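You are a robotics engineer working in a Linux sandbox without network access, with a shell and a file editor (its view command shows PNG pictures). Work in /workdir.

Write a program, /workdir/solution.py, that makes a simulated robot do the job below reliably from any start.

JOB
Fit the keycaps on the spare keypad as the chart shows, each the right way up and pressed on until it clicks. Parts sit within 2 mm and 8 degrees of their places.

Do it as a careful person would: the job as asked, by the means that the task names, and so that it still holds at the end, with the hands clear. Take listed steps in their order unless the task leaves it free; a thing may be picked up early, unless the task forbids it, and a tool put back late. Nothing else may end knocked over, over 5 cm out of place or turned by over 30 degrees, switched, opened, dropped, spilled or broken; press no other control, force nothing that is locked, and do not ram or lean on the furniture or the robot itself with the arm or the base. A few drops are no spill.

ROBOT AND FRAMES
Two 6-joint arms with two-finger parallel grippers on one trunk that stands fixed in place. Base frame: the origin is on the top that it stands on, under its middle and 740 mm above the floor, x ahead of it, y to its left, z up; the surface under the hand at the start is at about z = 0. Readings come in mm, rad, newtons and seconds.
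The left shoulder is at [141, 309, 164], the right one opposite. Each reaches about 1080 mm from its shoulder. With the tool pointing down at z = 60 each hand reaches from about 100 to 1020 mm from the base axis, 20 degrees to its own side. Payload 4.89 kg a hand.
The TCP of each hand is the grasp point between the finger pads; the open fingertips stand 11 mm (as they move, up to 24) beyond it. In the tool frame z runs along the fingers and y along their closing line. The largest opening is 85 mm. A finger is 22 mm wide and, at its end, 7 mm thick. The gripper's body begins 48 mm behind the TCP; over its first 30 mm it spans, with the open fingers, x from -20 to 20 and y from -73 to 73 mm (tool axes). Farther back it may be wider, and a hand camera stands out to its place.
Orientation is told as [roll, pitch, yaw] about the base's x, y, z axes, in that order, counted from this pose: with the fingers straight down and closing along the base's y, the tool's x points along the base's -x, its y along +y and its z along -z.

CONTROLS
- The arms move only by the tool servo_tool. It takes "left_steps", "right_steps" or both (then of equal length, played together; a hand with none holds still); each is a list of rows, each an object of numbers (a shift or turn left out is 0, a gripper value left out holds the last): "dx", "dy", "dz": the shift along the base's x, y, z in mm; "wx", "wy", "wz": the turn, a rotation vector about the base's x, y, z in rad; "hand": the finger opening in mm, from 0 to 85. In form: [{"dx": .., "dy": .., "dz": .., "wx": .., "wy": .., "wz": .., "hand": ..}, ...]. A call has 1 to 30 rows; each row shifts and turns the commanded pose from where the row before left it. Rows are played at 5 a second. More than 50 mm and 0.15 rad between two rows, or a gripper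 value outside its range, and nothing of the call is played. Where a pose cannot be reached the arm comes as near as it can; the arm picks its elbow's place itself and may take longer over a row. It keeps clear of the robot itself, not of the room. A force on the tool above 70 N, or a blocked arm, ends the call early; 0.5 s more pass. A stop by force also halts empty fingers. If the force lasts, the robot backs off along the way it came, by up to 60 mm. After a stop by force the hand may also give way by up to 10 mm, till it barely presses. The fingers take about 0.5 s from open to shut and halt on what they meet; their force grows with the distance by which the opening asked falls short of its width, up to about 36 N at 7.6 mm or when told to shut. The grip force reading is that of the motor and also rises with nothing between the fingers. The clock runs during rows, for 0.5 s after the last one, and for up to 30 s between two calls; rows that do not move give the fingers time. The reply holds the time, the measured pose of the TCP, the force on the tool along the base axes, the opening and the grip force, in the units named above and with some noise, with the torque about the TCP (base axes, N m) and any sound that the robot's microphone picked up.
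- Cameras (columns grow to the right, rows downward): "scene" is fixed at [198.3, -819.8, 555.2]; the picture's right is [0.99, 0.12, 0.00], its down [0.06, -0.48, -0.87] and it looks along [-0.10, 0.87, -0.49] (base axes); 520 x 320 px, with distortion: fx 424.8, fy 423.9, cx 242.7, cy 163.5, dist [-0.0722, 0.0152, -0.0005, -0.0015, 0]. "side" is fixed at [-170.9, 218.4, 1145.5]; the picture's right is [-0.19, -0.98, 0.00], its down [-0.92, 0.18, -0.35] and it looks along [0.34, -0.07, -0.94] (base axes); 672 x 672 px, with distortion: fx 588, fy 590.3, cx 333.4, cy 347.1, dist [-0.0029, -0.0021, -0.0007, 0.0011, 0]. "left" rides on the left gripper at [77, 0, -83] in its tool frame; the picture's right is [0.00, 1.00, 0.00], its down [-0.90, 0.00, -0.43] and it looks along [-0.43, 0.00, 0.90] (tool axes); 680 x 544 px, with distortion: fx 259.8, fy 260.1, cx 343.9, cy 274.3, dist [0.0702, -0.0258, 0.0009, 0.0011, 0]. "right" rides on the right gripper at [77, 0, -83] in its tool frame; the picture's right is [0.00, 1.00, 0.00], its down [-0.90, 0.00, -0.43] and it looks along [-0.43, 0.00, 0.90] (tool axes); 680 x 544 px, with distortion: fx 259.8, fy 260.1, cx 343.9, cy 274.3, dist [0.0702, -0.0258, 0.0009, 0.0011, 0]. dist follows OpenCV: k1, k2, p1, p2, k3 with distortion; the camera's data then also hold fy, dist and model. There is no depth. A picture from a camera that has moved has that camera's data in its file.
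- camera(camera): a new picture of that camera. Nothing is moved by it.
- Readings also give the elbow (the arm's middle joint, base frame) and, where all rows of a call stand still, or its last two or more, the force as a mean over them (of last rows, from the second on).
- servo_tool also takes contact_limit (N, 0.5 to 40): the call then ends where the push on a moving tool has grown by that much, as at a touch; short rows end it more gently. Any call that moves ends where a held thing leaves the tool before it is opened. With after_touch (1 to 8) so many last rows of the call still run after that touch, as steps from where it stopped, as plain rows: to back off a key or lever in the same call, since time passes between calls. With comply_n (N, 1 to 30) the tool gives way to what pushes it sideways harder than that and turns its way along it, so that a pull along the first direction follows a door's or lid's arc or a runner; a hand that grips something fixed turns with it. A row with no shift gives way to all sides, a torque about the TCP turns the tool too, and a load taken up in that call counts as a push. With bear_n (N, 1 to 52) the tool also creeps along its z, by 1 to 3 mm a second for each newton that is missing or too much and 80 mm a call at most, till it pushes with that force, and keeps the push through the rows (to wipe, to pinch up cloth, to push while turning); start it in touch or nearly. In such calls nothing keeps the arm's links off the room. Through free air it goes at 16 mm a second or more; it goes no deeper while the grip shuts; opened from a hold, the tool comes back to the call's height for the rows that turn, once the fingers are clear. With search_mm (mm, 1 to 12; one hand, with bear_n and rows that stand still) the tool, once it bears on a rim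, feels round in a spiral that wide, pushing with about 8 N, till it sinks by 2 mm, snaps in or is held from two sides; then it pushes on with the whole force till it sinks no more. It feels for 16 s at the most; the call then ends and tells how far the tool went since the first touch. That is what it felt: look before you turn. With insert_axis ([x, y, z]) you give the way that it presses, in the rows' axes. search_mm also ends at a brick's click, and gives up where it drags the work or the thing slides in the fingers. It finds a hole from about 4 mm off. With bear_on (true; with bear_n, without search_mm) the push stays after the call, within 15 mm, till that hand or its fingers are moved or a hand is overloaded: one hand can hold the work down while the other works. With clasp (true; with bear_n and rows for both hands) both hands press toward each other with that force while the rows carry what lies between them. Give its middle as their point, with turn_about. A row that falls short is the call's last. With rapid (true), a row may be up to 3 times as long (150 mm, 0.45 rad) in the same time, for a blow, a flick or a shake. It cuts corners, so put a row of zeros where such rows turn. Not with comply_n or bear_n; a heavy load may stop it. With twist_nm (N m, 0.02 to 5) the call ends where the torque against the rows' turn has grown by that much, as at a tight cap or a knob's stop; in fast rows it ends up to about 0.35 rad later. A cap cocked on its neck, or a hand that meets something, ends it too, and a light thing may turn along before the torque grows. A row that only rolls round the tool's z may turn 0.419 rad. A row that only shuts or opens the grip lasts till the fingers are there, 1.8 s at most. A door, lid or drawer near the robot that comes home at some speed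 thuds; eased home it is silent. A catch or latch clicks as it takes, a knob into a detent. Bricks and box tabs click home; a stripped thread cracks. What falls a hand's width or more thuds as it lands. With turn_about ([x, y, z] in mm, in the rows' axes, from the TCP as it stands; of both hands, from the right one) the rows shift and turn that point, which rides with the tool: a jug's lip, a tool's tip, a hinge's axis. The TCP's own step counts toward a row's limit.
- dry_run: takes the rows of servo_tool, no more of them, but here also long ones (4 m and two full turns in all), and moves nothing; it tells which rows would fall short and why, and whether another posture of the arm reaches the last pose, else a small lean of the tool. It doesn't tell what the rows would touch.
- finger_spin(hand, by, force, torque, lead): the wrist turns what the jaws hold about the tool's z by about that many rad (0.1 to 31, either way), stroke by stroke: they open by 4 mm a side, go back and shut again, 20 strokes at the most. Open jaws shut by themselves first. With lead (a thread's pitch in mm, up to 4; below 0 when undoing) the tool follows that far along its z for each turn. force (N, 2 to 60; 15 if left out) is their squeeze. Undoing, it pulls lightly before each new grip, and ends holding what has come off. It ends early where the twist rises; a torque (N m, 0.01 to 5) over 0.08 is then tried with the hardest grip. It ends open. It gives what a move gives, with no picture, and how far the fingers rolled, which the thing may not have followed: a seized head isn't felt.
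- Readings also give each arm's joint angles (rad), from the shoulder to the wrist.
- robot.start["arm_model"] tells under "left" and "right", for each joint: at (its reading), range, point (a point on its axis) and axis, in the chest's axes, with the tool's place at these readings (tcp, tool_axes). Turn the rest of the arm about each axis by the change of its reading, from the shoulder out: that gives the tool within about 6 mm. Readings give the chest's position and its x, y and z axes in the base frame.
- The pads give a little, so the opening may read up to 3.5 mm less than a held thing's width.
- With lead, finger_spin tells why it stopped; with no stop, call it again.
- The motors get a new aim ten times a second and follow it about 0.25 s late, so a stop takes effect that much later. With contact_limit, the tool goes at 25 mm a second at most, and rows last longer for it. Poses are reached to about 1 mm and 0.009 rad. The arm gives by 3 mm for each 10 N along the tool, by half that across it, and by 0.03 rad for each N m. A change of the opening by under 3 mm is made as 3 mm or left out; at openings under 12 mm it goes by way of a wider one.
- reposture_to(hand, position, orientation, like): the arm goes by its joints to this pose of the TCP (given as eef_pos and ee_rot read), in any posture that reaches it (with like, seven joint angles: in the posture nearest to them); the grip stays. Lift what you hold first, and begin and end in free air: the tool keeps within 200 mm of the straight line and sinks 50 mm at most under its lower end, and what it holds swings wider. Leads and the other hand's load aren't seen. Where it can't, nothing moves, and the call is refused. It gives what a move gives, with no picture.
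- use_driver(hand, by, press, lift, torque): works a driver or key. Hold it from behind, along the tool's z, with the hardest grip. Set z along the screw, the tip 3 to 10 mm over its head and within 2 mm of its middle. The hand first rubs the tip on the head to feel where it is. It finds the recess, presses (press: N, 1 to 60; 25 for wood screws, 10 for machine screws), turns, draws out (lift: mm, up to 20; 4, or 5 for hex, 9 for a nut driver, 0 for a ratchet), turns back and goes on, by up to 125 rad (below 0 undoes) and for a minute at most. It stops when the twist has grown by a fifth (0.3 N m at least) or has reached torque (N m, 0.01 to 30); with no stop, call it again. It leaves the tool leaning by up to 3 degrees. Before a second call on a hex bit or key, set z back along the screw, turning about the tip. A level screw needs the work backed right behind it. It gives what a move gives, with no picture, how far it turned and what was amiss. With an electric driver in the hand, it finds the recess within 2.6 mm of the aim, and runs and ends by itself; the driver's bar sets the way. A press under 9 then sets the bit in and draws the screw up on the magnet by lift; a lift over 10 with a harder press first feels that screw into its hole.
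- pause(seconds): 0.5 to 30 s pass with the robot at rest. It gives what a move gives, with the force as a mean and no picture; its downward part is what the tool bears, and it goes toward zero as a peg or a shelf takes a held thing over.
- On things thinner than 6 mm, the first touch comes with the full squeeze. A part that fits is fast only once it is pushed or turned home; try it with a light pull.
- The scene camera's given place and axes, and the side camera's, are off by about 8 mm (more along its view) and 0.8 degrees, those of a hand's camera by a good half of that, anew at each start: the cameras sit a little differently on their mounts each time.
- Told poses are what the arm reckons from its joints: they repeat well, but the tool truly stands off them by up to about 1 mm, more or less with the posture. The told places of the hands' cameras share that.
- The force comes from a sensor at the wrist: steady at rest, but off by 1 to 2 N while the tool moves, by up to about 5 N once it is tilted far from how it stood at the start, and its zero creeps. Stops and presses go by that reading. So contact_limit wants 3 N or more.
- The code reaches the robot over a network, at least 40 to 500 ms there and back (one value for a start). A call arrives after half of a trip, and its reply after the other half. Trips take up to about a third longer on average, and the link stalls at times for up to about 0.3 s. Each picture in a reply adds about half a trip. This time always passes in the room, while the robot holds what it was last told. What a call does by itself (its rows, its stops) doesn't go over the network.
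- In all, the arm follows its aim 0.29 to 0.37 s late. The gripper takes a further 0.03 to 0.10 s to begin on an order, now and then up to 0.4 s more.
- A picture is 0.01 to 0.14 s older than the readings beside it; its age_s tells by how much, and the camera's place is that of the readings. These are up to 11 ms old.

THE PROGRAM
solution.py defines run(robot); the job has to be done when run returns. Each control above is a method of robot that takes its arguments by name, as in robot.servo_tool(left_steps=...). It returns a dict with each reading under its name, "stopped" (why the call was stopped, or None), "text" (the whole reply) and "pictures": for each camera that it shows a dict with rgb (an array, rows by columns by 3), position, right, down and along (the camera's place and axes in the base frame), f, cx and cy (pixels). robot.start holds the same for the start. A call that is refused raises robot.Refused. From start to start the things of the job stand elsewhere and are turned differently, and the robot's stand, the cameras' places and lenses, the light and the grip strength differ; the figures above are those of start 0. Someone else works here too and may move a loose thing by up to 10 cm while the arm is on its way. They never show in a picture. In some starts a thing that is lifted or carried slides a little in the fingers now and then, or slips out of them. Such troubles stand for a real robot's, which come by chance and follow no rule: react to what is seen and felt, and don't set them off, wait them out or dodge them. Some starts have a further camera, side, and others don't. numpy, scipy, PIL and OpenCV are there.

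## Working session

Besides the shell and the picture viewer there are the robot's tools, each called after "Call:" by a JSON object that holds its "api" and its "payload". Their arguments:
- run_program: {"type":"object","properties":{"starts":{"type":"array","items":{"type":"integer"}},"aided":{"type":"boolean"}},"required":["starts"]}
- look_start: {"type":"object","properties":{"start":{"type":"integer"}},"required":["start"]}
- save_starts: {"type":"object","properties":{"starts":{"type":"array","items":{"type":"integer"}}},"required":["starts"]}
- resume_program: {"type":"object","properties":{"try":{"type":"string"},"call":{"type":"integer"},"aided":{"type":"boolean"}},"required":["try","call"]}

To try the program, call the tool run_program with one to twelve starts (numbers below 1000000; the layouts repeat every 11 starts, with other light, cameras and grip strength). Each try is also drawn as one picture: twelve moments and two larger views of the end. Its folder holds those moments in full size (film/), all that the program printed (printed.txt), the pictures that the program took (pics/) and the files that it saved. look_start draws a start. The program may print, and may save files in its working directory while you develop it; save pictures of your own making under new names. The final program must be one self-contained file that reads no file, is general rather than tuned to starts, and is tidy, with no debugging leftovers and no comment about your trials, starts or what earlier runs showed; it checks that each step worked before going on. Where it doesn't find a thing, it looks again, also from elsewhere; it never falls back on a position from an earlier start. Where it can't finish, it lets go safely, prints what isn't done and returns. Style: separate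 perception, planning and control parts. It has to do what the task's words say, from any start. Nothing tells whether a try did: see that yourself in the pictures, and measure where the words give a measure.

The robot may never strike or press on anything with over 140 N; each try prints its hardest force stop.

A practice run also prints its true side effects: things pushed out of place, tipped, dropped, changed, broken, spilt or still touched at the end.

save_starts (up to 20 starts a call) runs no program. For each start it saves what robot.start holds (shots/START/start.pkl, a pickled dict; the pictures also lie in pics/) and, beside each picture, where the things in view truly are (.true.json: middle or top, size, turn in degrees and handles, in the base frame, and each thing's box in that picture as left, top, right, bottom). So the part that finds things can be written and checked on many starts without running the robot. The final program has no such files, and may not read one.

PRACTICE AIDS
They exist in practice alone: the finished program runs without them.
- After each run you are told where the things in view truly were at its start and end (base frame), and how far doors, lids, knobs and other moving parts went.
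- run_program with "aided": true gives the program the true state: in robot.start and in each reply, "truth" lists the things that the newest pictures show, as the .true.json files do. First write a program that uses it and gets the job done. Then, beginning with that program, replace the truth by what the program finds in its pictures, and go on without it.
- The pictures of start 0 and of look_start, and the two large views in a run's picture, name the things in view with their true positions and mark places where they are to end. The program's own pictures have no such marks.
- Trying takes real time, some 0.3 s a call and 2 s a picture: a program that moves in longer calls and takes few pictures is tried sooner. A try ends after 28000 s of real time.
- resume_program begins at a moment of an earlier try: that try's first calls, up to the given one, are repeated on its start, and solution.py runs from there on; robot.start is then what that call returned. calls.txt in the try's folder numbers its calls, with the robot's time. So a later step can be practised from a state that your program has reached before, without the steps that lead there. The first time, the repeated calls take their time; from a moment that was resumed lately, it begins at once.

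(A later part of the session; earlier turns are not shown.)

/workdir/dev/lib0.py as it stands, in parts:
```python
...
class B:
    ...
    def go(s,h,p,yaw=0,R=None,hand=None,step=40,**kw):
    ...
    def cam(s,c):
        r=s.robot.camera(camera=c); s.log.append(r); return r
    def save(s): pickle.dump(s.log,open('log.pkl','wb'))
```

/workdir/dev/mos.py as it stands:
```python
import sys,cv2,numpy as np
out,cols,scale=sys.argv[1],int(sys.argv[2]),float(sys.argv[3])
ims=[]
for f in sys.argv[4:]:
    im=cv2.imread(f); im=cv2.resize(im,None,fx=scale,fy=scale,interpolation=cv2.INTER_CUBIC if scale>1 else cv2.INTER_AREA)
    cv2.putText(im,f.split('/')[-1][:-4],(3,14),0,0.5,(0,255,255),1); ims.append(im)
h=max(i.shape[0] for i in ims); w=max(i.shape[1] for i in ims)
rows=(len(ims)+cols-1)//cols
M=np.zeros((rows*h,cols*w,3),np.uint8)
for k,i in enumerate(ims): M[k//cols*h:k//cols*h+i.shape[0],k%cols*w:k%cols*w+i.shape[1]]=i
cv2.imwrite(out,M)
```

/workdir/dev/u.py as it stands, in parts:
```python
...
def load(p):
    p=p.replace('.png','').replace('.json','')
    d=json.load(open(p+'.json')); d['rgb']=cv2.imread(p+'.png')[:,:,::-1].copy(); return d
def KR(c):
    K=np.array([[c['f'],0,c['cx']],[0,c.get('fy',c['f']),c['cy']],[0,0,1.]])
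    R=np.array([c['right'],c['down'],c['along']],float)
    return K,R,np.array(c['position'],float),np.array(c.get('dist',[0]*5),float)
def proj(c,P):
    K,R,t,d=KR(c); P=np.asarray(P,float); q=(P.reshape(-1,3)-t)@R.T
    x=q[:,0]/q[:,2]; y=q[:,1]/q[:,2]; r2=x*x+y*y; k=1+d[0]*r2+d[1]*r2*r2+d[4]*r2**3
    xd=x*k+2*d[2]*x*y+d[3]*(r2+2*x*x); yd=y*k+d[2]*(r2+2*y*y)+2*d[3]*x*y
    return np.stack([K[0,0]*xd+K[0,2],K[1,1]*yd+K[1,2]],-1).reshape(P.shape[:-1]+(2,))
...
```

```bash
cd /workdir; head -20 runs/005_start0/printed.txt; F=($(ls runs/005_start0/pics/*right.png)); echo ${F[@]}; python3 dev/mos.py tmp/a.png 4 0.6 ${F[@]:1:16}; python3 - <<'EOF'
import cv2,glob,numpy as np
F=sorted(glob.glob('runs/005_start0/pics/*right.png'))
a=cv2.imread(F[2])[60:300,220:460]; b=cv2.imread(F[-4])[150:390,220:460]
cv2.imwrite('tmp/b.png',cv2.resize(np.hstack([a,b]),None,fx=3.5,fy=3.5,interpolation=cv2.INTER_CUBIC))
EOF
```

```text
go right [260 -10 300] 0 -> [259.7, -10.3, 299.7] [0.0, -0.002, 0.0] F [0.8, 0.0, 0.3] w 85.1 None [] t 1.9 1.4
go right [230 -10 130] 0 -> [230.4, -9.7, 130.4] [-0.002, 0.002, 0.002] F [0.6, -0.1, 0.8] w 85.1 None [] t 3.6 1.3
go right [225.  -7. 130.] 0 -> [225.4, -6.8, 130.1] [-0.002, 0.002, 0.0] F [0.7, -0.1, 0.2] w 85.1 None [] t 4.5 0.7
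go right [225.  -7.  60.] 0 -> [224.6, -6.8, 60.2] [0.005, -0.003, 0.0] F [0.4, 0.6, 0.6] w 85.1 None [] t 5.7 0.9
go right [190.  -7.  70.] 0 -> [190.6, -7.1, 70.7] [0.003, 0.347, 0.002] F [0.2, 0.2, 0.5] w 85.1 None [] t 7.2 1.0
go right [200.   36.3 130. ] 0 -> [199.5, 35.9, 129.2] [-0.004, 0.002, 1.038] F [0.0, 0.0, -0.2] w 85.1 None [] t 10.0 2.2
go right [200.   36.3  60. ] 0 -> [199.3, 35.9, 59.6] [0.003, 0.002, 1.056] F [0.3, 0.1, 0.9] w 85.1 None [] t 11.2 1.0
go right [182.5   6.   70. ] 0 -> [182.8, 6.1, 70.9] [-0.003, 0.347, 1.045] F [-0.2, 1.3, 0.1] w 85.1 None [] t 12.7 1.1
go right [150.   36.3 130. ] 0 -> [149.5, 36.0, 129.0] [0.0, -0.002, 2.094] F [0.1, -0.1, -0.2] w 85.1 None [] t 15.5 2.0
go right [150.   36.3  60. ] 0 -> [150.1, 36.2, 60.3] [0.002, 0.0, 2.092] F [0.2, 0.0, 0.6] w 85.1 None [] t 16.7 0.9
go right [167.5   6.   70. ] 0 -> [167.6, 6.1, 70.0] [-0.004, 0.349, 2.1] F [0.0, 0.9, -0.2] w 85.1 None [] t 18.2 1.1
go right [125.  -7. 130.] 0 -> [124.9, -6.8, 130.1] [0.003, 0.002, 3.136] F [0.2, 0.3, 0.0] w 85.1 None [] t 21.0 2.0
go right [125.  -7.  60.] 0 -> [124.3, -7.3, 59.9] [0.005, 0.0, -3.138] F [0.4, 0.7, 0.7] w 85.1 None [] t 22.3 0.9
go right [200 -10 130] 60 -> [200.2, -10.5, 129.8] [-0.002, 0.0, 1.045] F [-0.1, 0.3, -0.1] w 85.1 None [] t 26.7 3.3
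go right [200.  -50.3 130. ] 0 -> [200.4, -50.0, 129.5] [0.0, -0.001, -1.051] F [0.3, 0.8, 0.2] w 85.1 None [] t 31.0 3.3
go right [200.  -50.3  60. ] 0 -> [199.8, -50.8, 60.2] [-0.002, -0.002, -1.049] F [0.1, 0.5, 0.8] w 85.1 None [] t 32.2 0.9
go right [182.5 -20.   70. ] 0 -> [182.8, -19.9, 70.5] [0.0, 0.351, -1.044] F [0.3, -0.9, 0.7] w 85.1 None [] t 33.6 1.1
go right [200 -10 130] 0 -> [199.4, -9.4, 130.2] [0.002, -0.002, 0.002] F [0.4, 0.2, -0.4] w 0.0 None [] t 36.5 2.4
go right [ 200 -130   40] 0 -> [200.1, -130.4, 40.5] [0.002, 0.003, 0.002] F [-0.2, 0.7, 0.3] w 0.0 None [] t 38.0 1.6
touch [199.8, -130.3, 23.4] [0.3, 0.4, 1.2] stopped in row 11 (right hand): the force on the tool changed by as much as was asked; the commanded pose now lies on the row's line, as far along as the tool got 40.9
runs/005_start0/pics/000_right.png runs/005_start0/pics/004_right.png runs/005_start0/pics/007_right.png runs/005_start0/pics/009_right.png runs/005_start0/pics/011_right.png runs/005_start0/pics/014_right.png runs/005_start0/pics/016_right.png runs/005_start0/pics/018_right.png runs/005_start0/pics/021_right.png runs/005_start0/pics/023_right.png runs/005_start0/pics/025_right.png runs/005_start0/pics/028_right.png runs/005_start0/pics/032_right.png runs/005_start0/pics/034_right.png runs/005_start0/pics/036_right.png runs/005_start0/pics/040_right.png runs/005_start0/pics/049_right.png runs/005_start0/pics/055_right.png runs/005_start0/pics/061_right.png runs/005_start0/pics/065_right.png
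```

View /workdir/tmp/a.png

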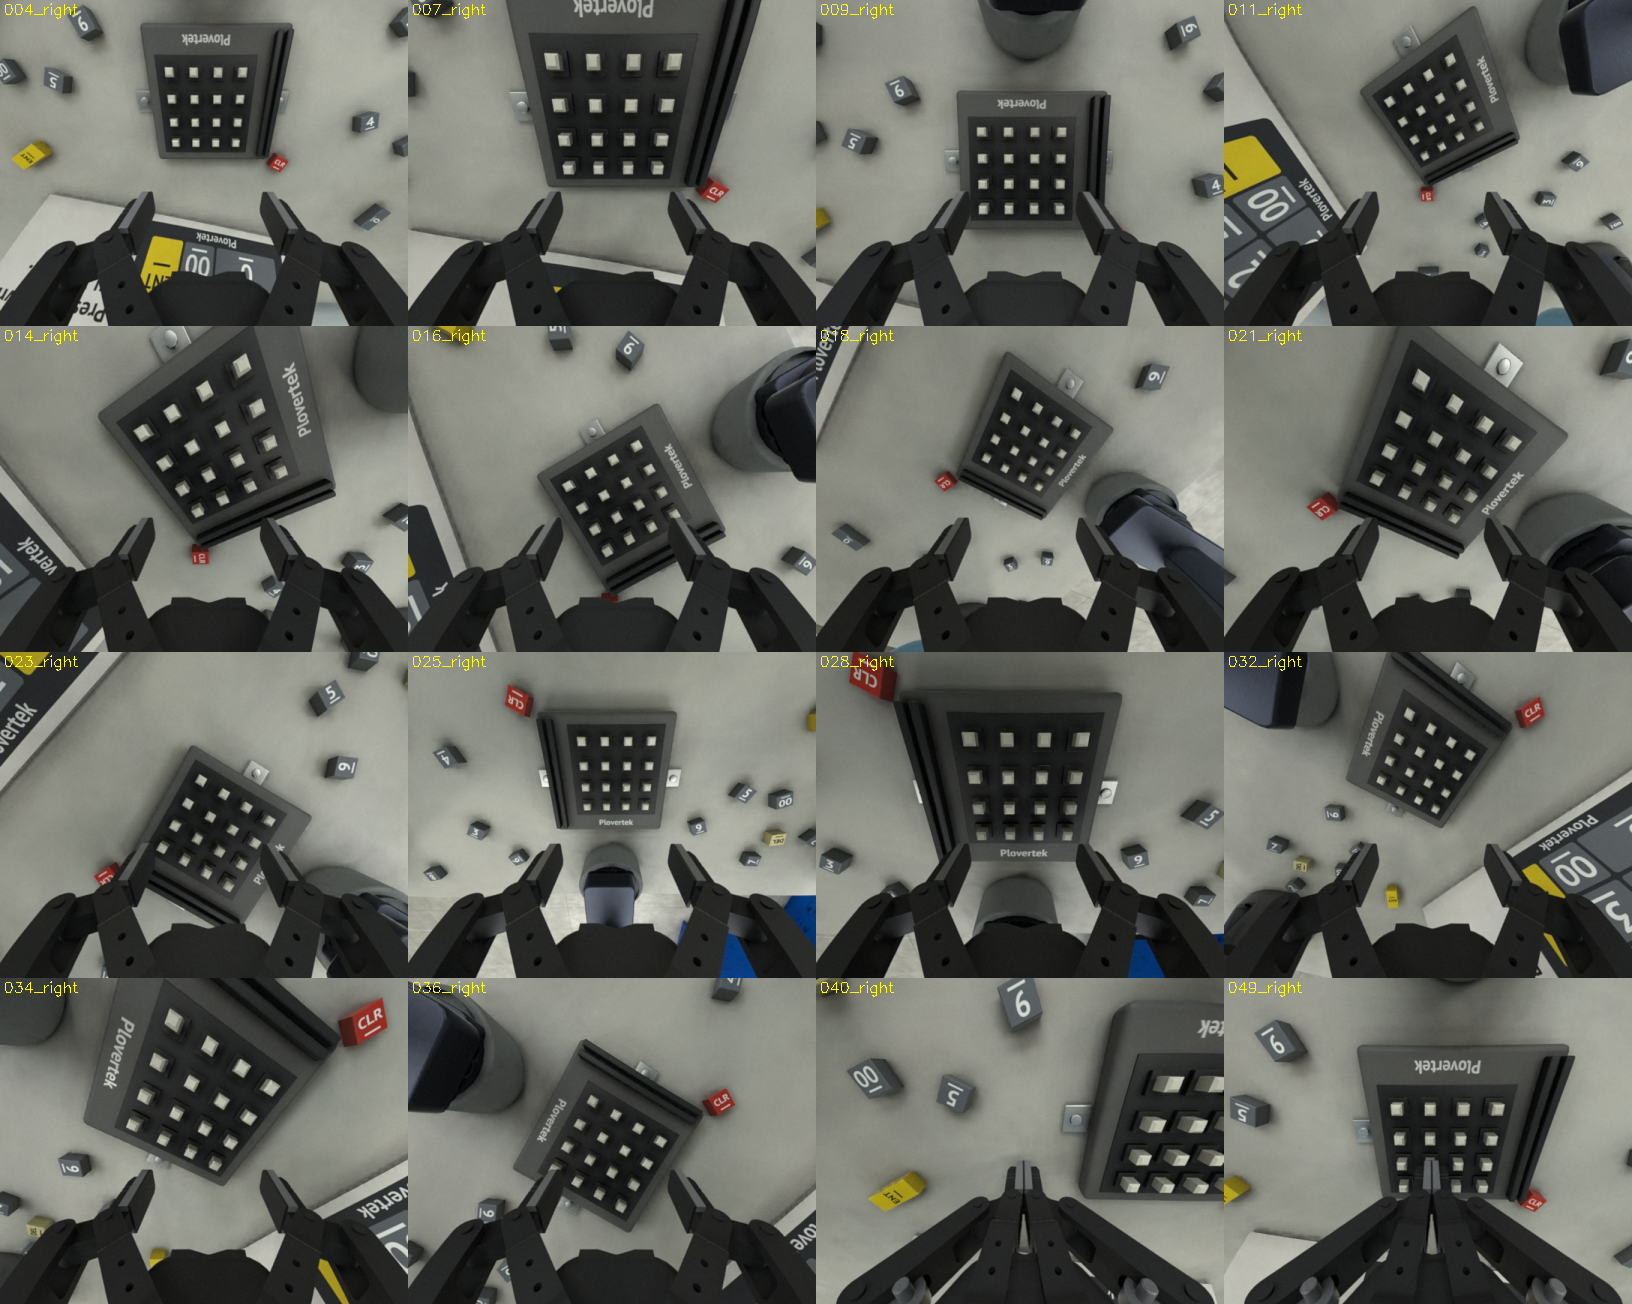

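View /workdir/tmp/b.png

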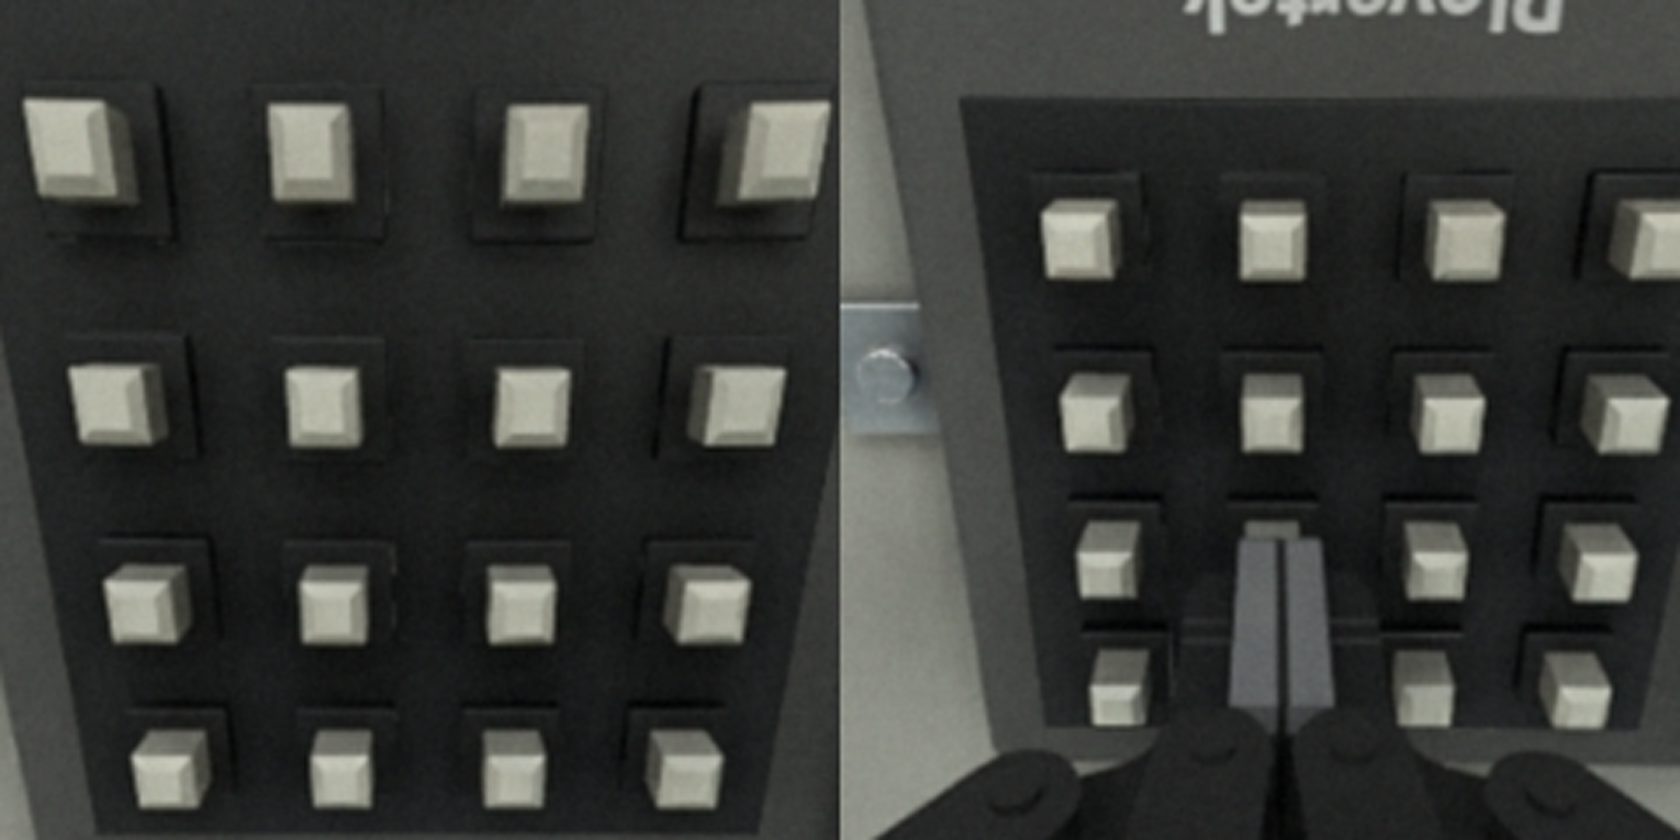

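```bash
cd /workdir; cat > tmp/stem.py <<'EOF'
import sys; sys.path.insert(0,'dev')
from u import *
from scipy.special import ndtr
from scipy.optimize import least_squares
from scipy.spatial.transform import Rotation as Rot
import time
F=sorted(glob.glob('runs/005_start0/pics/*right.png'))[1:17]
C=[load(f) for f in F]
def moved(c,m):
    K,R,t,d=KR(c); c=dict(c)
    c['position']=t+m[:3]@R
    R2=Rot.from_rotvec(m[3:6]).as_matrix().T@R
    c['right'],c['down'],c['along']=R2
    return c
def rz(a): return Rot.from_euler('z',a).as_matrix()
def stems(k,z=36):
    g=np.array([[(i-1.5)*25,(j-1.5)*25,z] for i in range(4) for j in range(4)])
    return g@rz(k[2]).T+[k[0],k[1],0]
SQ=np.array([[1,1],[-1,1],[-1,-1],[1,-1.]])
def stem_faces(g):
    a,b,h,z0=g
    T=np.c_[SQ*a,[0]*4];M=np.c_[SQ*b,[-h]*4];Bo=np.c_[SQ*b,[-z0]*4]
    fs=[T]
    for i in range(4):
        j=(i+1)%4
        fs.append(np.array([M[i],M[j],T[j],T[i]])); fs.append(np.array([Bo[i],Bo[j],M[j],M[i]]))
    return np.array(fs)
def cover(q,px,s):
    e=np.roll(q,-1,0)-q; n=np.c_[e[:,1],-e[:,0]]/np.linalg.norm(e,axis=1)[:,None]
    d=ndtr(((px[:,None]-q)*n).sum(-1)/s)
    return np.clip(d[:,0]+d[:,2]-1,0,1)*np.clip(d[:,1]+d[:,3]-1,0,1)
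def area(q): return -0.5*np.sum(q[...,0]*np.roll(q[...,1],-1,-1)-q[...,1]*np.roll(q[...,0],-1,-1),-1)
def fit(c,gray,p,yaw,g,s,its=5,sh=None,box=None):
    Q=proj(c,stem_faces(g)@rz(yaw).T+p); Q=Q[area(Q)>0.5]
    sh=np.zeros(2) if sh is None else sh.copy()
    if box is None: box=(np.floor(Q.min((0,1))+sh-3).astype(int),np.ceil(Q.max((0,1))+sh+4).astype(int))
    lo,hi=box
    if (lo<0).any() or hi[0]>680 or hi[1]>544: return None
    I=gray[lo[1]:hi[1],lo[0]:hi[0]]; yy,xx=np.mgrid[lo[1]:hi[1],lo[0]:hi[0]]; px=np.c_[xx.ravel(),yy.ravel()]
    for it in range(its+1):
        A=np.stack([cover(q+sh,px,s) for q in Q]+[np.ones(len(px))],1)
        w=np.linalg.lstsq(A,I.ravel(),rcond=None)[0]; M=(A@w).reshape(I.shape)
        if it==its: break
        gy,gx=np.gradient(M)
        d=np.linalg.lstsq(np.c_[A,gx.ravel(),gy.ravel()],I.ravel(),rcond=None)[0][-2:]
        sh-=np.clip(d,-1.5,1.5)
    return sh,I-M,box,w,I,M
if __name__=='__main__':
    G=[cv2.cvtColor(c['rgb'],cv2.COLOR_RGB2GRAY).astype(float) for c in C]
    # coarse: blobs
    k=np.array([172,-7.3,0.]); m=np.zeros(6)
    g=np.array([3,4.5,2.5,10]); s=0.8
    for rnd in range(4):
        obs=[]
        for ci,(c,gray) in enumerate(zip(C,G)):
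            cc=moved(c,m)
            if rnd==0:
                n,l,st,ce=cv2.connectedComponentsWithStats((gray>130).astype(np.uint8))
                ce=ce[(st[:,4]>25)&(st[:,4]<900)]
            for si,p in enumerate(stems(k)):
                u=proj(cc,p)
                if u[1]>310: continue
                if rnd==0:
                    d=np.linalg.norm(ce-u,axis=1)
                    if d.min()<15: obs.append((ci,si,ce[d.argmin()]))
                else:
                    r=fit(cc,gray,p,k[2],g,s)
                    if r is not None and r[1].std()<0.15*r[4].std()*1.5: obs.append((ci,si,u+r[0],r))
        def res(x):
            S=stems(x[:3]); cs=[moved(c,x[3:]) for c in C]
            return np.concatenate([proj(cs[o[0]],S[o[1]])-o[2] for o in obs])
        r=least_squares(res,np.r_[k,m],loss='soft_l1',f_scale=1); k,m=r.x[:3],r.x[3:]
        print(len(obs),k[:2],np.degrees(k[2]),m[:3],np.degrees(m[3:]),r.fun.std())
        if rnd>0:
            def res2(x):
                S=stems(k); cs=[moved(c,m) for c in C]
                return np.concatenate([fit(cs[o[0]],G[o[0]],S[o[1]],k[2],x[:4],x[4],its=2,sh=o[2]-proj(cs[o[0]],S[o[1]]),box=o[3][2])[1].ravel() for o in obs[::3]])
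            r2=least_squares(res2,np.r_[g,s],diff_step=0.01,max_nfev=10); g,s=r2.x[:4],r2.x[4]; print(g,s,r2.fun.std())
    e=r.fun.reshape(-1,2); ci=np.array([o[0] for o in obs])
    for i in range(len(C)):
        if (ci==i).any(): print(i,(ci==i).sum(),e[ci==i].mean(0),e[ci==i].std(0))
    pickle.dump((k,m,g,s),open('tmp/cal0.pkl','wb'))
    T=[]
    for o in obs[::12][:20]:
        T.append(np.vstack([cv2.resize(x,(90,90),interpolation=cv2.INTER_NEAREST) for x in (o[3][4],o[3][5],o[3][1]*3+128)]))
    cv2.imwrite('tmp/a.png',np.hstack(T))
EOF
time python3 tmp/stem.py
```

```text
175 [167.28  -8.45] -0.06647859603632802 [-0.85  1.92 -8.42] [ 0.17  0.02 -0.09] 0.5705690251312636
185 [167.51  -8.36] -0.059027981742572094 [-1.09  0.94 -6.79] [ 0.15  0.11 -0.12] 0.5567127075825927
[ 2.71  4.12  2.68 11.31] 0.6756702263572822 7.318578364130411
190 [167.57  -8.35] -0.10666312865688408 [-0.97  0.68 -6.56] [ 0.1   0.06 -0.08] 0.27016081848027246
[ 2.54  4.11  1.92 10.42] 0.6504340872177148 6.923422224425135
197 [167.6   -8.34] -0.07453135743073014 [-1.03  0.92 -7.18] [ 0.09  0.09 -0.11] 0.2299845295762206
[ 2.54  4.12  1.65 10.18] 0.6431005200639063 7.0477188151603665
0 16 [-0.17  0.11] [0.09 0.09]
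1 16 [0.1  0.06] [0.08 0.09]
2 12 [-0.22 -0.1 ] [0.13 0.09]
3 15 [-0.22 -0.09] [0.12 0.09]
4 13 [ 0.44 -0.53] [0.08 0.14]
5 10 [-0.16  0.04] [0.06 0.04]
6 15 [-0.15 -0.16] [0.05 0.07]
7 11 [-0.26 -0.01] [0.06 0.1 ]
8 8 [0.06 0.14] [0.12 0.07]
9 16 [0.13 0.02] [0.1  0.13]
10 12 [-0.41  0.27] [0.13 0.1 ]
11 16 [0.33 0.07] [0.09 0.1 ]
12 15 [0.09 0.1 ] [0.14 0.11]
13 9 [-0.17 -0.01] [0.03 0.04]
14 5 [0.36 0.03] [0.14 0.06]
15 8 [0.25 0.08] [0.11 0.06][ WARN:0@53.482] global loadsave.cpp:1063 imwrite_ Unsupported depth image for selected encoder is fallbacked to CV_8U.

real	0m53.629s
user	1m44.326s
sys	0m0.195s
```

View /workdir/tmp/a.png

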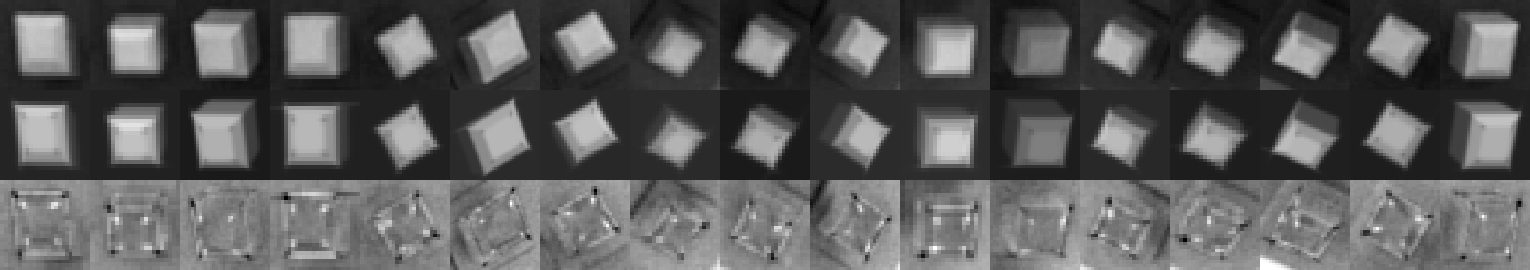

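```bash
cd /workdir; cat >> dev/lib0.py <<'EOF'
def E(*a): return Rot.from_euler('xyz',a,degrees=True).as_matrix()
def extra(r): return {k:v for k,v in r.items() if not k.startswith(('left_','right_','chest','text','pictures','clock','truth','right joints','left joints')) and v}
def call(b,h,rows,**kw):
    b.r=b.robot.servo_tool(**{h+'_steps':rows},**kw); b.log.append(b.r)
    print('  call',kw,b.r[h+'_eef_pos'],b.r[h+'_ee_rot'],'F',b.r[h+'_contact_force'],'w',b.r[h+'_width'],b.r[h+'_grip_force'],{k:str(v)[:150] for k,v in extra(b.r).items()},b.r['clock'])
def tr(b,n):
    r=b.robot.camera(camera='right')
    print('  TRUTH',[(t['centre'],t['yaw'],t['tilt']) for t in r['truth'] if t['name'].startswith(n)])
EOF
cat > dev/e4.py <<'EOF'
def run(robot):
    b=B(robot); h='right'
    b.go(h,[260,-10,300])
    b.go(h,[200,150,130],hand=34,yaw=0)
    b.go(h,[186,197,70],yaw=-71); b.cam(h)
    b.go(h,[186,197,31.4],yaw=-71); b.cam(h)
    call(b,h,[dict(hand=0)]); b.cam(h)
    b.go(h,[186,197,90],yaw=-71); b.cam(h)
    b.go(h,[186,100,90],yaw=10)
    k=np.array([167.6,-8.34]); p=k+[12.5,37.5]
    b.go(h,[*p,72],yaw=90); tr(b,'four')
    call(b,h,[dict(dz=-1)]*20,contact_limit=4); tr(b,'four')
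    for i in range(14):
        call(b,h,[dict(dz=-1),{},{}])
    tr(b,'four')
    call(b,h,[dict(hand=26),{},{}]); 
    call(b,h,[dict(dz=30)]); tr(b,'four')
    # one, on the neighbour stem
    b.go(h,[200,150,130],hand=34,yaw=0)
    b.go(h,[218,266,70],yaw=-55); b.cam(h)
    b.go(h,[218,266,31.4],yaw=-55); b.cam(h)
    call(b,h,[dict(hand=0)]); b.cam(h)
    b.go(h,[218,266,90],yaw=-55); b.cam(h)
    b.go(h,[186,100,90],yaw=10)
    p=k+[-12.5,37.5]
    b.go(h,[*p,72],yaw=90); tr(b,'one')
    call(b,h,[dict(dz=-1)]*20,contact_limit=4); tr(b,'one')
    call(b,h,[dict(hand=26),{},{}]); tr(b,'one')
    call(b,h,[dict(dz=15),dict(hand=0),{}]); tr(b,'one')
    call(b,h,[dict(dz=-1)]*25,contact_limit=4); tr(b,'one')
    for i in range(14):
        call(b,h,[dict(dz=-1),{},{}])
    call(b,h,[dict(dz=30)]); tr(b,'one')
    b.save()
EOF
cat dev/lib0.py dev/e4.py > solution.py
```

```text
(no output)
```

Call:
{"api": "run_program", "payload": {"starts": [0], "aided": true}}

```text
start 0: the program ran to its end; ended at 83 s after 69 calls; force stops 0; side effects: none; picture: runs/006_start0/film.png
truly, at the start (base frame, mm): seven keycap middle [26.0, -231.0, 7.0], turned -1.0 degrees; eight keycap middle [-2.0, 303.0, 7.0], turned 102.0 degrees; nine keycap middle [87.0, -132.0, 7.0], turned -67.0 degrees; four keycap middle [186.0, 197.0, 7.0], turned 109.0 degrees; five keycap middle [139.0, -181.0, 7.0], turned -116.0 degrees; six keycap middle [30.0, 154.0, 7.0], turned 24.0 degrees; one keycap middle [218.0, 266.0, 7.0], turned 125.0 degrees; two keycap middle [67.0, -309.0, 7.0], turned 55.0 degrees; three keycap middle [82.0, 201.0, 7.0], turned -124.0 degrees; clear keycap middle [243.0, 98.0, 7.0], turned 63.0 degrees; delete keycap middle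 [68.0, -252.0, 7.0], turned 99.0 degrees; double zero keycap middle [130.0, -235.0, 7.0], turned 112.0 degrees; zero keycap middle [345.0, 274.0, 7.0], turned -27.0 degrees; enter keycap middle [234.0, -254.0, 7.0], turned -150.0 degrees; keypad chart middle [449.0, -80.0, 133.0], turned -105.0 degrees
truly, at the end (base frame, mm): seven keycap middle [26.0, -231.0, 7.0], turned -1.0 degrees; eight keycap middle [-2.0, 303.0, 7.0], turned 102.0 degrees; nine keycap middle [87.0, -132.0, 7.0], turned -67.0 degrees; four keycap middle [186.0, 197.0, 7.0], turned 109.0 degrees; five keycap middle [139.0, -181.0, 7.0], turned -116.0 degrees; six keycap middle [30.0, 154.0, 7.0], turned 24.0 degrees; one keycap middle [218.0, 266.0, 7.0], turned 125.0 degrees; two keycap middle [67.0, -309.0, 7.0], turned 55.0 degrees; three keycap middle [82.0, 201.0, 7.0], turned -124.0 degrees; clear keycap middle [243.0, 98.0, 7.0], turned 63.0 degrees; delete keycap middle [68.0, -252.0, 7.0], turned 99.0 degrees; double zero keycap middle [130.0, -235.0, 7.0], turned 112.0 degrees; zero keycap middle [345.0, 274.0, 7.0], turned -27.0 degrees; enter keycap middle [234.0, -254.0, 7.0], turned -150.0 degrees; keypad chart middle [449.0, -80.0, 133.0], turned -105.0 degrees
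ol changed by as much as was asked; the commanded pose now lies on the row's line, as far along as ", 'stopped in row 16 (right hand)': "the force on the tool changed by as much as was asked; the commanded pose now lies on the row's line, as far along as the tool got"} 56.0
  TRUTH [([218.0, 266.0, 7.0], 125.0, 0)]
  call {} [154.9, 29.5, 59.2] [-0.003, -0.002, 1.565] F [0.1, 0.3, 0.7] w 26.0 0.0 {} 57.6
  TRUTH [([218.0, 266.0, 7.0], 125.0, 0)]
  call {} [155.1, 29.5, 74.0] [-0.002, -0.002, 1.574] F [0.0, 0.3, -0.1] w 0.0 28.6 {} 59.2
  TRUTH [([218.0, 266.0, 7.0], 125.0, 0)]
  call {'contact_limit': 4} [155.0, 29.4, 59.3] [-0.002, -0.002, 1.574] F [0.6, 0.4, 1.0] w 0.0 29.4 {'stopped': "stopped in row 18 (right hand): the force on the tool changed by as much as was asked; the commanded pose now lies on the row's line, as far along as ", 'stopped in row 18 (right hand)': "the force on the tool changed by as much as was asked; the commanded pose now lies on the row's line, as far along as the tool got"} 63.5
  TRUTH [([218.0, 266.0, 7.0], 125.0, 0)]
  call {} [155.0, 29.4, 59.3] [-0.002, -0.002, 1.574] F [0.6, -0.3, 3.5] w 0.0 29.0 {} 64.9
  call {} [155.0, 29.4, 59.2] [-0.002, -0.002, 1.574] F [-0.2, -1.5, 6.3] w 0.0 28.9 {} 66.2
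  call {} [155.0, 29.4, 59.2] [-0.002, -0.002, 1.574] F [-0.4, -2.3, 9.1] w 0.0 28.9 {} 67.5
  call {} [155.0, 29.4, 59.2] [-0.002, -0.002, 1.574] F [-0.6, -2.9, 11.7] w 0.0 29.4 {} 68.8
  call {} [155.0, 29.4, 59.2] [-0.002, -0.002, 1.574] F [-1.3, -3.7, 14.8] w 0.0 29.1 {} 70.1
  call {} [155.0, 29.4, 59.2] [-0.002, -0.002, 1.574] F [-1.7, -4.7, 17.0] w 0.0 28.8 {} 71.4
  call {} [155.0, 29.4, 59.2] [-0.003, -0.002, 1.574] F [-1.6, -5.0, 19.9] w 0.0 29.1 {} 72.7
  call {} [155.0, 29.4, 59.2] [-0.003, -0.002, 1.574] F [-2.3, -6.2, 22.5] w 0.0 28.7 {} 74.0
  call {} [155.0, 29.4, 59.2] [-0.003, -0.002, 1.574] F [-2.8, -6.3, 25.4] w 0.0 28.6 {} 75.3
  call {} [155.0, 29.4, 59.2] [-0.003, -0.002, 1.574] F [-3.1, -7.1, 28.3] w 0.0 28.9 {} 76.6
  call {} [155.0, 29.4, 59.2] [-0.003, 0.0, 1.574] F [-3.6, -7.7, 31.2] w 0.0 28.8 {} 77.9
  call {} [155.0, 29.4, 59.2] [-0.003, 0.0, 1.574] F [-3.7, -8.6, 33.5] w 0.0 29.5 {} 79.2
  call {} [155.0, 29.4, 59.2] [-0.003, 0.0, 1.574] F [-3.6, -9.4, 36.4] w 0.0 29.1 {} 80.5
  call {} [155.0, 29.4, 59.2] [-0.003, 0.0, 1.574] F [-4.3, -9.5, 39.2] w 0.0 28.8 {} 81.8
  call {} [154.7, 29.4, 74.4] [-0.002, -0.002, 1.574] F [0.4, 0.5, -0.3] w 0.0 28.9 {} 82.7
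  TRUTH [([218.0, 266.0, 7.0], 125.0, 0)]
```

```bash
cd /workdir; cut -c1-260 runs/006_start0/printed.txt
```

```text
go right [260 -10 300] 0 -> [259.7, -10.3, 299.7] [0.0, -0.002, 0.0] F [0.7, 0.2, -0.2] w 85.1 None [] t 1.9 1.5
go right [200 150 130] 0 -> [200.1, 150.4, 130.4] [-0.004, -0.002, 0.0] F [0.4, -0.2, 0.5] w 34.4 None [] t 4.0 1.6
go right [186 197  70] -71 -> [195.8, 166.0, 109.9] [-0.002, -0.002, -0.424] F [0.3, -0.3, 0.4] w 34.4 None [] t 5.7 1.4
go right [186.  197.   31.4] -71 -> [195.8, 166.0, 110.0] [-0.002, -0.002, -0.424] F [0.2, -0.3, 0.5] w 34.4 None [] t 6.7 0.8
  call {} [195.8, 166.0, 110.0] [-0.002, -0.002, -0.424] F [0.6, -0.4, 0.6] w 0.0 26.5 {} 8.0
go right [186 197  90] -71 -> [195.8, 166.0, 110.0] [-0.002, -0.002, -0.424] F [0.5, -0.7, 0.4] w 0.0 None [] t 9.0 0.9
go right [186 100  90] 10 -> [185.3, 100.1, 90.0] [0.007, 0.002, 0.176] F [0.9, 1.0, 0.5] w 0.0 None [] t 10.8 1.6
go right [180.1  29.2  72. ] 90 -> [180.7, 29.0, 71.7] [-0.002, 0.004, 1.572] F [0.9, 0.8, 0.3] w 0.0 None [] t 13.9 2.9
  TRUTH [([186.0, 197.0, 7.0], 109.0, 0)]
  call {'contact_limit': 4} [181.1, 29.8, 59.3] [-0.002, 0.004, 1.571] F [0.3, 0.2, 1.0] w 0.0 26.5 {'stopped': "stopped in row 15 (right hand): the force on the tool changed by as much as was asked; the commanded pose now lies on the row's line, as far along 
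  TRUTH [([186.0, 197.0, 7.0], 109.0, 0)]
  call {} [181.2, 29.9, 59.3] [-0.002, 0.004, 1.571] F [-0.1, -0.4, 3.5] w 0.0 26.2 {} 19.1
  call {} [181.3, 29.7, 59.3] [-0.002, 0.002, 1.571] F [-0.3, 0.8, 6.0] w 0.0 26.4 {} 20.4
  call {} [181.3, 29.9, 59.3] [-0.002, 0.004, 1.571] F [-0.2, -1.5, 8.9] w 0.0 26.3 {} 21.7
  call {} [181.4, 29.8, 59.3] [0.0, 0.002, 1.571] F [-1.4, 0.1, 11.0] w 0.0 26.7 {} 23.0
  call {} [181.4, 29.8, 59.3] [0.0, 0.002, 1.571] F [-1.7, -0.8, 13.6] w 0.0 26.6 {} 24.3
  call {} [181.4, 29.8, 59.3] [0.0, 0.002, 1.571] F [-2.1, -1.0, 16.6] w 0.0 26.4 {} 25.6
  call {} [181.4, 29.8, 59.3] [0.0, 0.002, 1.571] F [-2.3, -2.3, 20.3] w 0.0 26.3 {} 26.9
  call {} [181.4, 29.8, 59.3] [0.0, 0.002, 1.571] F [-2.6, -2.6, 21.6] w 0.0 26.5 {} 28.2
  call {} [181.4, 29.8, 59.3] [0.0, 0.002, 1.571] F [-3.0, -3.2, 24.7] w 0.0 26.5 {} 29.5
  call {} [181.4, 29.8, 59.3] [0.001, 0.002, 1.571] F [-3.4, -3.8, 27.2] w 0.0 26.7 {} 30.8
  call {} [181.4, 29.8, 59.3] [0.001, 0.002, 1.571] F [-3.4, -4.6, 30.1] w 0.0 26.4 {} 32.1
  call {} [181.4, 29.8, 59.3] [0.001, 0.002, 1.571] F [-3.9, -5.0, 32.6] w 0.0 26.8 {} 33.4
  call {} [181.4, 29.8, 59.3] [0.001, 0.002, 1.571] F [-4.3, -6.2, 35.4] w 0.0 27.0 {} 34.7
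  call {} [181.5, 29.8, 59.3] [0.001, 0.002, 1.571] F [-4.0, -6.8, 38.4] w 0.0 26.4 {} 36.0
  TRUTH [([186.0, 197.0, 7.0], 109.0, 0)]
  call {} [181.5, 29.9, 59.3] [0.001, 0.002, 1.571] F [-0.1, 0.4, 0.1] w 26.0 0.0 {} 38.3
  call {} [181.3, 29.4, 75.3] [-0.007, 0.0, 1.571] F [0.2, 0.2, -0.6] w 26.0 0.1 {} 39.2
  TRUTH [([186.0, 197.0, 7.0], 109.0, 0)]
go right [200 150 130] 0 -> [198.6, 150.3, 130.3] [-0.002, 0.003, 0.0] F [0.3, 0.1, -0.4] w 33.9 None [] t 42.8 2.6
go right [218 266  70] -55 -> [204.0, 180.3, 113.7] [0.004, 0.005, -0.255] F [0.2, -0.4, 0.2] w 33.9 None [] t 44.1 1.0
go right [218.  266.   31.4] -55 -> [204.0, 180.2, 113.7] [0.005, 0.007, -0.255] F [0.2, -0.1, 0.3] w 33.9 None [] t 45.1 0.8
  call {} [204.0, 180.2, 113.7] [0.005, 0.007, -0.255] F [0.0, 0.1, 0.4] w 0.0 29.0 {} 46.4
go right [218 266  90] -55 -> [204.0, 180.2, 113.7] [0.005, 0.007, -0.255] F [0.1, -0.3, 0.2] w 0.0 None [] t 47.4 0.9
go right [186 100  90] 10 -> [186.5, 100.5, 90.5] [-0.003, -0.004, 0.173] F [0.4, 0.8, 0.2] w 0.0 None [] t 49.0 1.6
go right [155.1  29.2  72. ] 90 -> [155.2, 29.6, 72.4] [-0.003, -0.003, 1.567] F [-0.1, 0.7, 0.6] w 0.0 None [] t 52.1 3.2
  TRUTH [([218.0, 266.0, 7.0], 125.0, 0)]
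  call {'contact_limit': 4} [154.8, 29.5, 59.3] [-0.001, -0.002, 1.565] F [0.3, 0.1, 1.3] w 0.0 29.2 {'stopped': "stopped in row 16 (right hand): the force on the tool changed by as much as was asked; the commanded pose now lies on the row's line, as far along
  TRUTH [([218.0, 266.0, 7.0], 125.0, 0)]
  call {} [154.9, 29.5, 59.2] [-0.003, -0.002, 1.565] F [0.1, 0.3, 0.7] w 26.0 0.0 {} 57.6
  TRUTH [([218.0, 266.0, 7.0], 125.0, 0)]
  call {} [155.1, 29.5, 74.0] [-0.002, -0.002, 1.574] F [0.0, 0.3, -0.1] w 0.0 28.6 {} 59.2
  TRUTH [([218.0, 266.0, 7.0], 125.0, 0)]
  call {'contact_limit': 4} [155.0, 29.4, 59.3] [-0.002, -0.002, 1.574] F [0.6, 0.4, 1.0] w 0.0 29.4 {'stopped': "stopped in row 18 (right hand): the force on the tool changed by as much as was asked; the commanded pose now lies on the row's line, as far along
  TRUTH [([218.0, 266.0, 7.0], 125.0, 0)]
  call {} [155.0, 29.4, 59.3] [-0.002, -0.002, 1.574] F [0.6, -0.3, 3.5] w 0.0 29.0 {} 64.9
  call {} [155.0, 29.4, 59.2] [-0.002, -0.002, 1.574] F [-0.2, -1.5, 6.3] w 0.0 28.9 {} 66.2
  call {} [155.0, 29.4, 59.2] [-0.002, -0.002, 1.574] F [-0.4, -2.3, 9.1] w 0.0 28.9 {} 67.5
  call {} [155.0, 29.4, 59.2] [-0.002, -0.002, 1.574] F [-0.6, -2.9, 11.7] w 0.0 29.4 {} 68.8
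  call {} [155.0, 29.4, 59.2] [-0.002, -0.002, 1.574] F [-1.3, -3.7, 14.8] w 0.0 29.1 {} 70.1
  call {} [155.0, 29.4, 59.2] [-0.002, -0.002, 1.574] F [-1.7, -4.7, 17.0] w 0.0 28.8 {} 71.4
  call {} [155.0, 29.4, 59.2] [-0.003, -0.002, 1.574] F [-1.6, -5.0, 19.9] w 0.0 29.1 {} 72.7
  call {} [155.0, 29.4, 59.2] [-0.003, -0.002, 1.574] F [-2.3, -6.2, 22.5] w 0.0 28.7 {} 74.0
  call {} [155.0, 29.4, 59.2] [-0.003, -0.002, 1.574] F [-2.8, -6.3, 25.4] w 0.0 28.6 {} 75.3
  call {} [155.0, 29.4, 59.2] [-0.003, -0.002, 1.574] F [-3.1, -7.1, 28.3] w 0.0 28.9 {} 76.6
  call {} [155.0, 29.4, 59.2] [-0.003, 0.0, 1.574] F [-3.6, -7.7, 31.2] w 0.0 28.8 {} 77.9
  call {} [155.0, 29.4, 59.2] [-0.003, 0.0, 1.574] F [-3.7, -8.6, 33.5] w 0.0 29.5 {} 79.2
  call {} [155.0, 29.4, 59.2] [-0.003, 0.0, 1.574] F [-3.6, -9.4, 36.4] w 0.0 29.1 {} 80.5
  call {} [155.0, 29.4, 59.2] [-0.003, 0.0, 1.574] F [-4.3, -9.5, 39.2] w 0.0 28.8 {} 81.8
  call {} [154.7, 29.4, 74.4] [-0.002, -0.002, 1.574] F [0.4, 0.5, -0.3] w 0.0 28.9 {} 82.7
  TRUTH [([218.0, 266.0, 7.0], 125.0, 0)]
```

```bash
cd /workdir; cat > dev/kin0.py <<'EOF'
DOWN=np.diag([-1.,1.,-1.])
def frames(P):
    P=np.asarray(P,float).reshape(-1,6)
    return Rot.from_euler('xyz',P[:,3:]).as_matrix()@DOWN
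def ik(h,P):
    P=np.asarray(P,float).reshape(-1,6); s=1 if h=='right' else -1
    M=np.array([1,s,1.]); R=frames(P); z=R[:,:,2]*M; x=R[:,:,0]*M
    base=np.array([60,-420,164.])
    w3=P[:,:3]*M-242.1*z-base
    rho=np.hypot(w3[:,0],w3[:,1]); ok=rho>140
    q0=np.arctan2(w3[:,1],w3[:,0])-np.arcsin(np.minimum(134/rho,1))
    r=np.stack([np.cos(q0),np.sin(q0),0*q0],1); a=np.stack([-r[:,1],r[:,0],0*q0],1); up=np.array([0,0,1.])
    de=-np.arcsin((z*a).sum(1)); ph=np.arctan2(-(z*r).sum(1),-z[:,2])
    l=r*np.cos(ph)[:,None]-up*np.sin(ph)[:,None]
    w2=w3-100*l; u=(w2*r).sum(1); v=w2[:,2]
    c=(u*u+v*v-425**2-392**2)/(2*425*392); ok&=(np.abs(c)<1)&(u>0)
    q3=np.arccos(np.clip(c,-1,1)); q1=np.arctan2(u,v)-np.arctan2(392*np.sin(q3),425+392*np.cos(q3))
    q6=np.arctan2((np.cross(-l,x)*z).sum(1),-(l*x).sum(1)); g=q0-s*P[:,5]
    q6=g+(q6-g+np.pi)%(2*np.pi)-np.pi
    q=np.stack([q0,q1,0*q0,q3,q1+q3-ph,de+np.pi/2,q6],1)
    d=r*np.sin(q1)[:,None]+up*np.cos(q1)[:,None]; e=425*d; f=(w2-134*a-e)/392
    B=lambda p:(p+base)*M
    caps={'col':(B(0*a-100*up),B(0*a+20*up),60),'sh':(B(38*a),B(158*a),60),'up':(B(138*a),B(138*a+400*d),50),'el':(B(e+27*a),B(e+147*a),55),
      'fo':(B(e+7*a+10*f),B(e+7*a+390*f),38),'w1':(B(w2-147*a),B(w2-7*a),40),'w2':(B(w2-10*l),B(w2+110*l),40),'w3':(B(w3-20*z),B(w3+60*z),40)}
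    return q,ok,caps
class A:
    def __init__(s,robot):
        s.robot=robot; s.r=robot.start; s.log=[]
        s.P={h:np.r_[s.r[h+'_eef_pos'],s.r[h+'_ee_rot']] for h in ('left','right')}
    def rows(s,P0,Q,step=45,rs=0.14):
        out=[]
        for P1 in Q:
            P1=np.array(P1,float); n=int(max(1,np.ceil(np.linalg.norm((P1-P0)[:3])/step),np.ceil(np.linalg.norm((P1-P0)[3:])/rs)))
            W=np.linspace(P0,P1,n+1); R=frames(W)
            for i in range(n):
                w=Rot.from_matrix(R[i+1]@R[i].T).as_rotvec(); d=W[i+1,:3]-W[i,:3]
                out.append(dict(zip(('dx','dy','dz','wx','wy','wz'),map(float,np.r_[d,w]))))
            P0=P1
        return out
    def go(s,h,*Q,hand=None,step=45,still=0,**kw):
        rows=s.rows(s.P[h],Q,step)+[{} for _ in range(still)]
        if hand is not None: rows[0]['hand']=hand
        for i in range(0,len(rows),30):
            s.r=s.robot.servo_tool(**{h+'_steps':rows[i:i+30]},**kw); s.log.append(s.r)
        s.P[h]=np.array(Q[-1],float); m=np.r_[s.r[h+'_eef_pos'],s.r[h+'_ee_rot']]
        e=m-s.P[h]; e[5]=(e[5]+np.pi)%(2*np.pi)-np.pi
        print('go',h[0],np.round(s.P[h][:3],1),np.round(np.degrees(s.P[h][3:])),'err',np.round(e[:3],1),np.round(e[3:],3),'F',s.r[h+'_contact_force'],'w',s.r[h+'_width'],s.r[h+'_grip_force'],{k[:30]:str(v)[:90] for k,v in extra(s.r).items() if k!='stopped'},s.r['clock'])
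        if s.r['stopped']: s.P[h][2]=m[2]
    def by(s,h,dx=0,dy=0,dz=0,**kw): s.go(h,s.P[h]+[dx,dy,dz,0,0,0],**kw)
    def park(s,h,q0=-2.8):
        m=1 if h=='right' else -1; Q=[s.P[h]*[1,1,0,1,1,1]+[0,0,400,0,0,0]]
        for q in np.linspace(0,q0,9):
            Q.append([60+400*np.cos(q)-134*np.sin(q),m*(-420+400*np.sin(q)+134*np.cos(q)),400,0,0,m*q])
        s.go(h,*Q)
    def cam(s,c):
        r=s.robot.camera(camera=c); s.log.append(r); return r
    def save(s): pickle.dump(s.log,open('log.pkl','wb'))
def W(x,y,z,yaw=0,pitch=0,roll=0): return np.array([x,y,z,*np.radians([roll,pitch,yaw])])
EOF
cat > dev/e5.py <<'EOF'
import re
def run(robot):
    b=A(robot); h='right'
    b.park('left')
    print(b.r['left_joint angles'],ik('left',b.P['left'])[0].round(3))
    b.go(h,W(250,-20,300))
    b.go(h,W(250,-20,200,30,15,-10),hand=32)
    print(b.r['right_joint angles'],ik('right',b.P['right'])[0].round(3))
    b.go(h,W(250,-20,200))
    b.cam('side')
    rng=np.random.default_rng(0); out=[]
    t0=time.time()
    for i in range(450):
        kind=i%3
        z=rng.choice([30,30,60,100,200]); tilt=rng.choice([0,0,25])
        if kind==0:
            an=np.radians(rng.uniform(-100,100)); c=np.array([0,0]); r0,r1=215,20
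        elif kind==1:
            an=np.radians(rng.uniform(-110,-10)); c=np.array([60,420]); r0,r1=240,45
        else:
            an=np.radians(rng.uniform(20,100)); c=np.array([60,-420]); r0,r1=380,185
        u=np.array([np.cos(an),np.sin(an)])
        P=W(*(c+u*r0),z,0,rng.uniform(-1,1)*tilt,rng.uniform(-1,1)*tilt*0.5)
        q0=ik(h,P)[0][0,0]; P[5]=q0+rng.uniform(-2.6,2.6)
        mid=W(260,0,200); mid[5]=P[5]
        mid2=mid.copy(); mid2[:2]=np.array([260,0])*0.3+0.7*P[:2]; mid2[0]=max(mid2[0],220)
        half=b.P[h]*0.5+mid*0.5
        rows=b.rows(b.P[h],[half,mid,mid2,P],step=1e4,rs=10)
        n0=len(rows); d=7.5
        rows+=[dict(dx=float(-u[0]*d),dy=float(-u[1]*d)) for _ in range(30-n0)]
        r=robot.dry_run(right_steps=rows)
        out.append((kind,P,-u*d,n0,r['text']))
    print(time.time()-t0)
    for o in out[:30]: print(o[0],o[4])
    pickle.dump((b.P,out),open('probe.pkl','wb'))
EOF
cat dev/lib0.py dev/kin0.py dev/e5.py > solution.py
```

```text
(no output)
```

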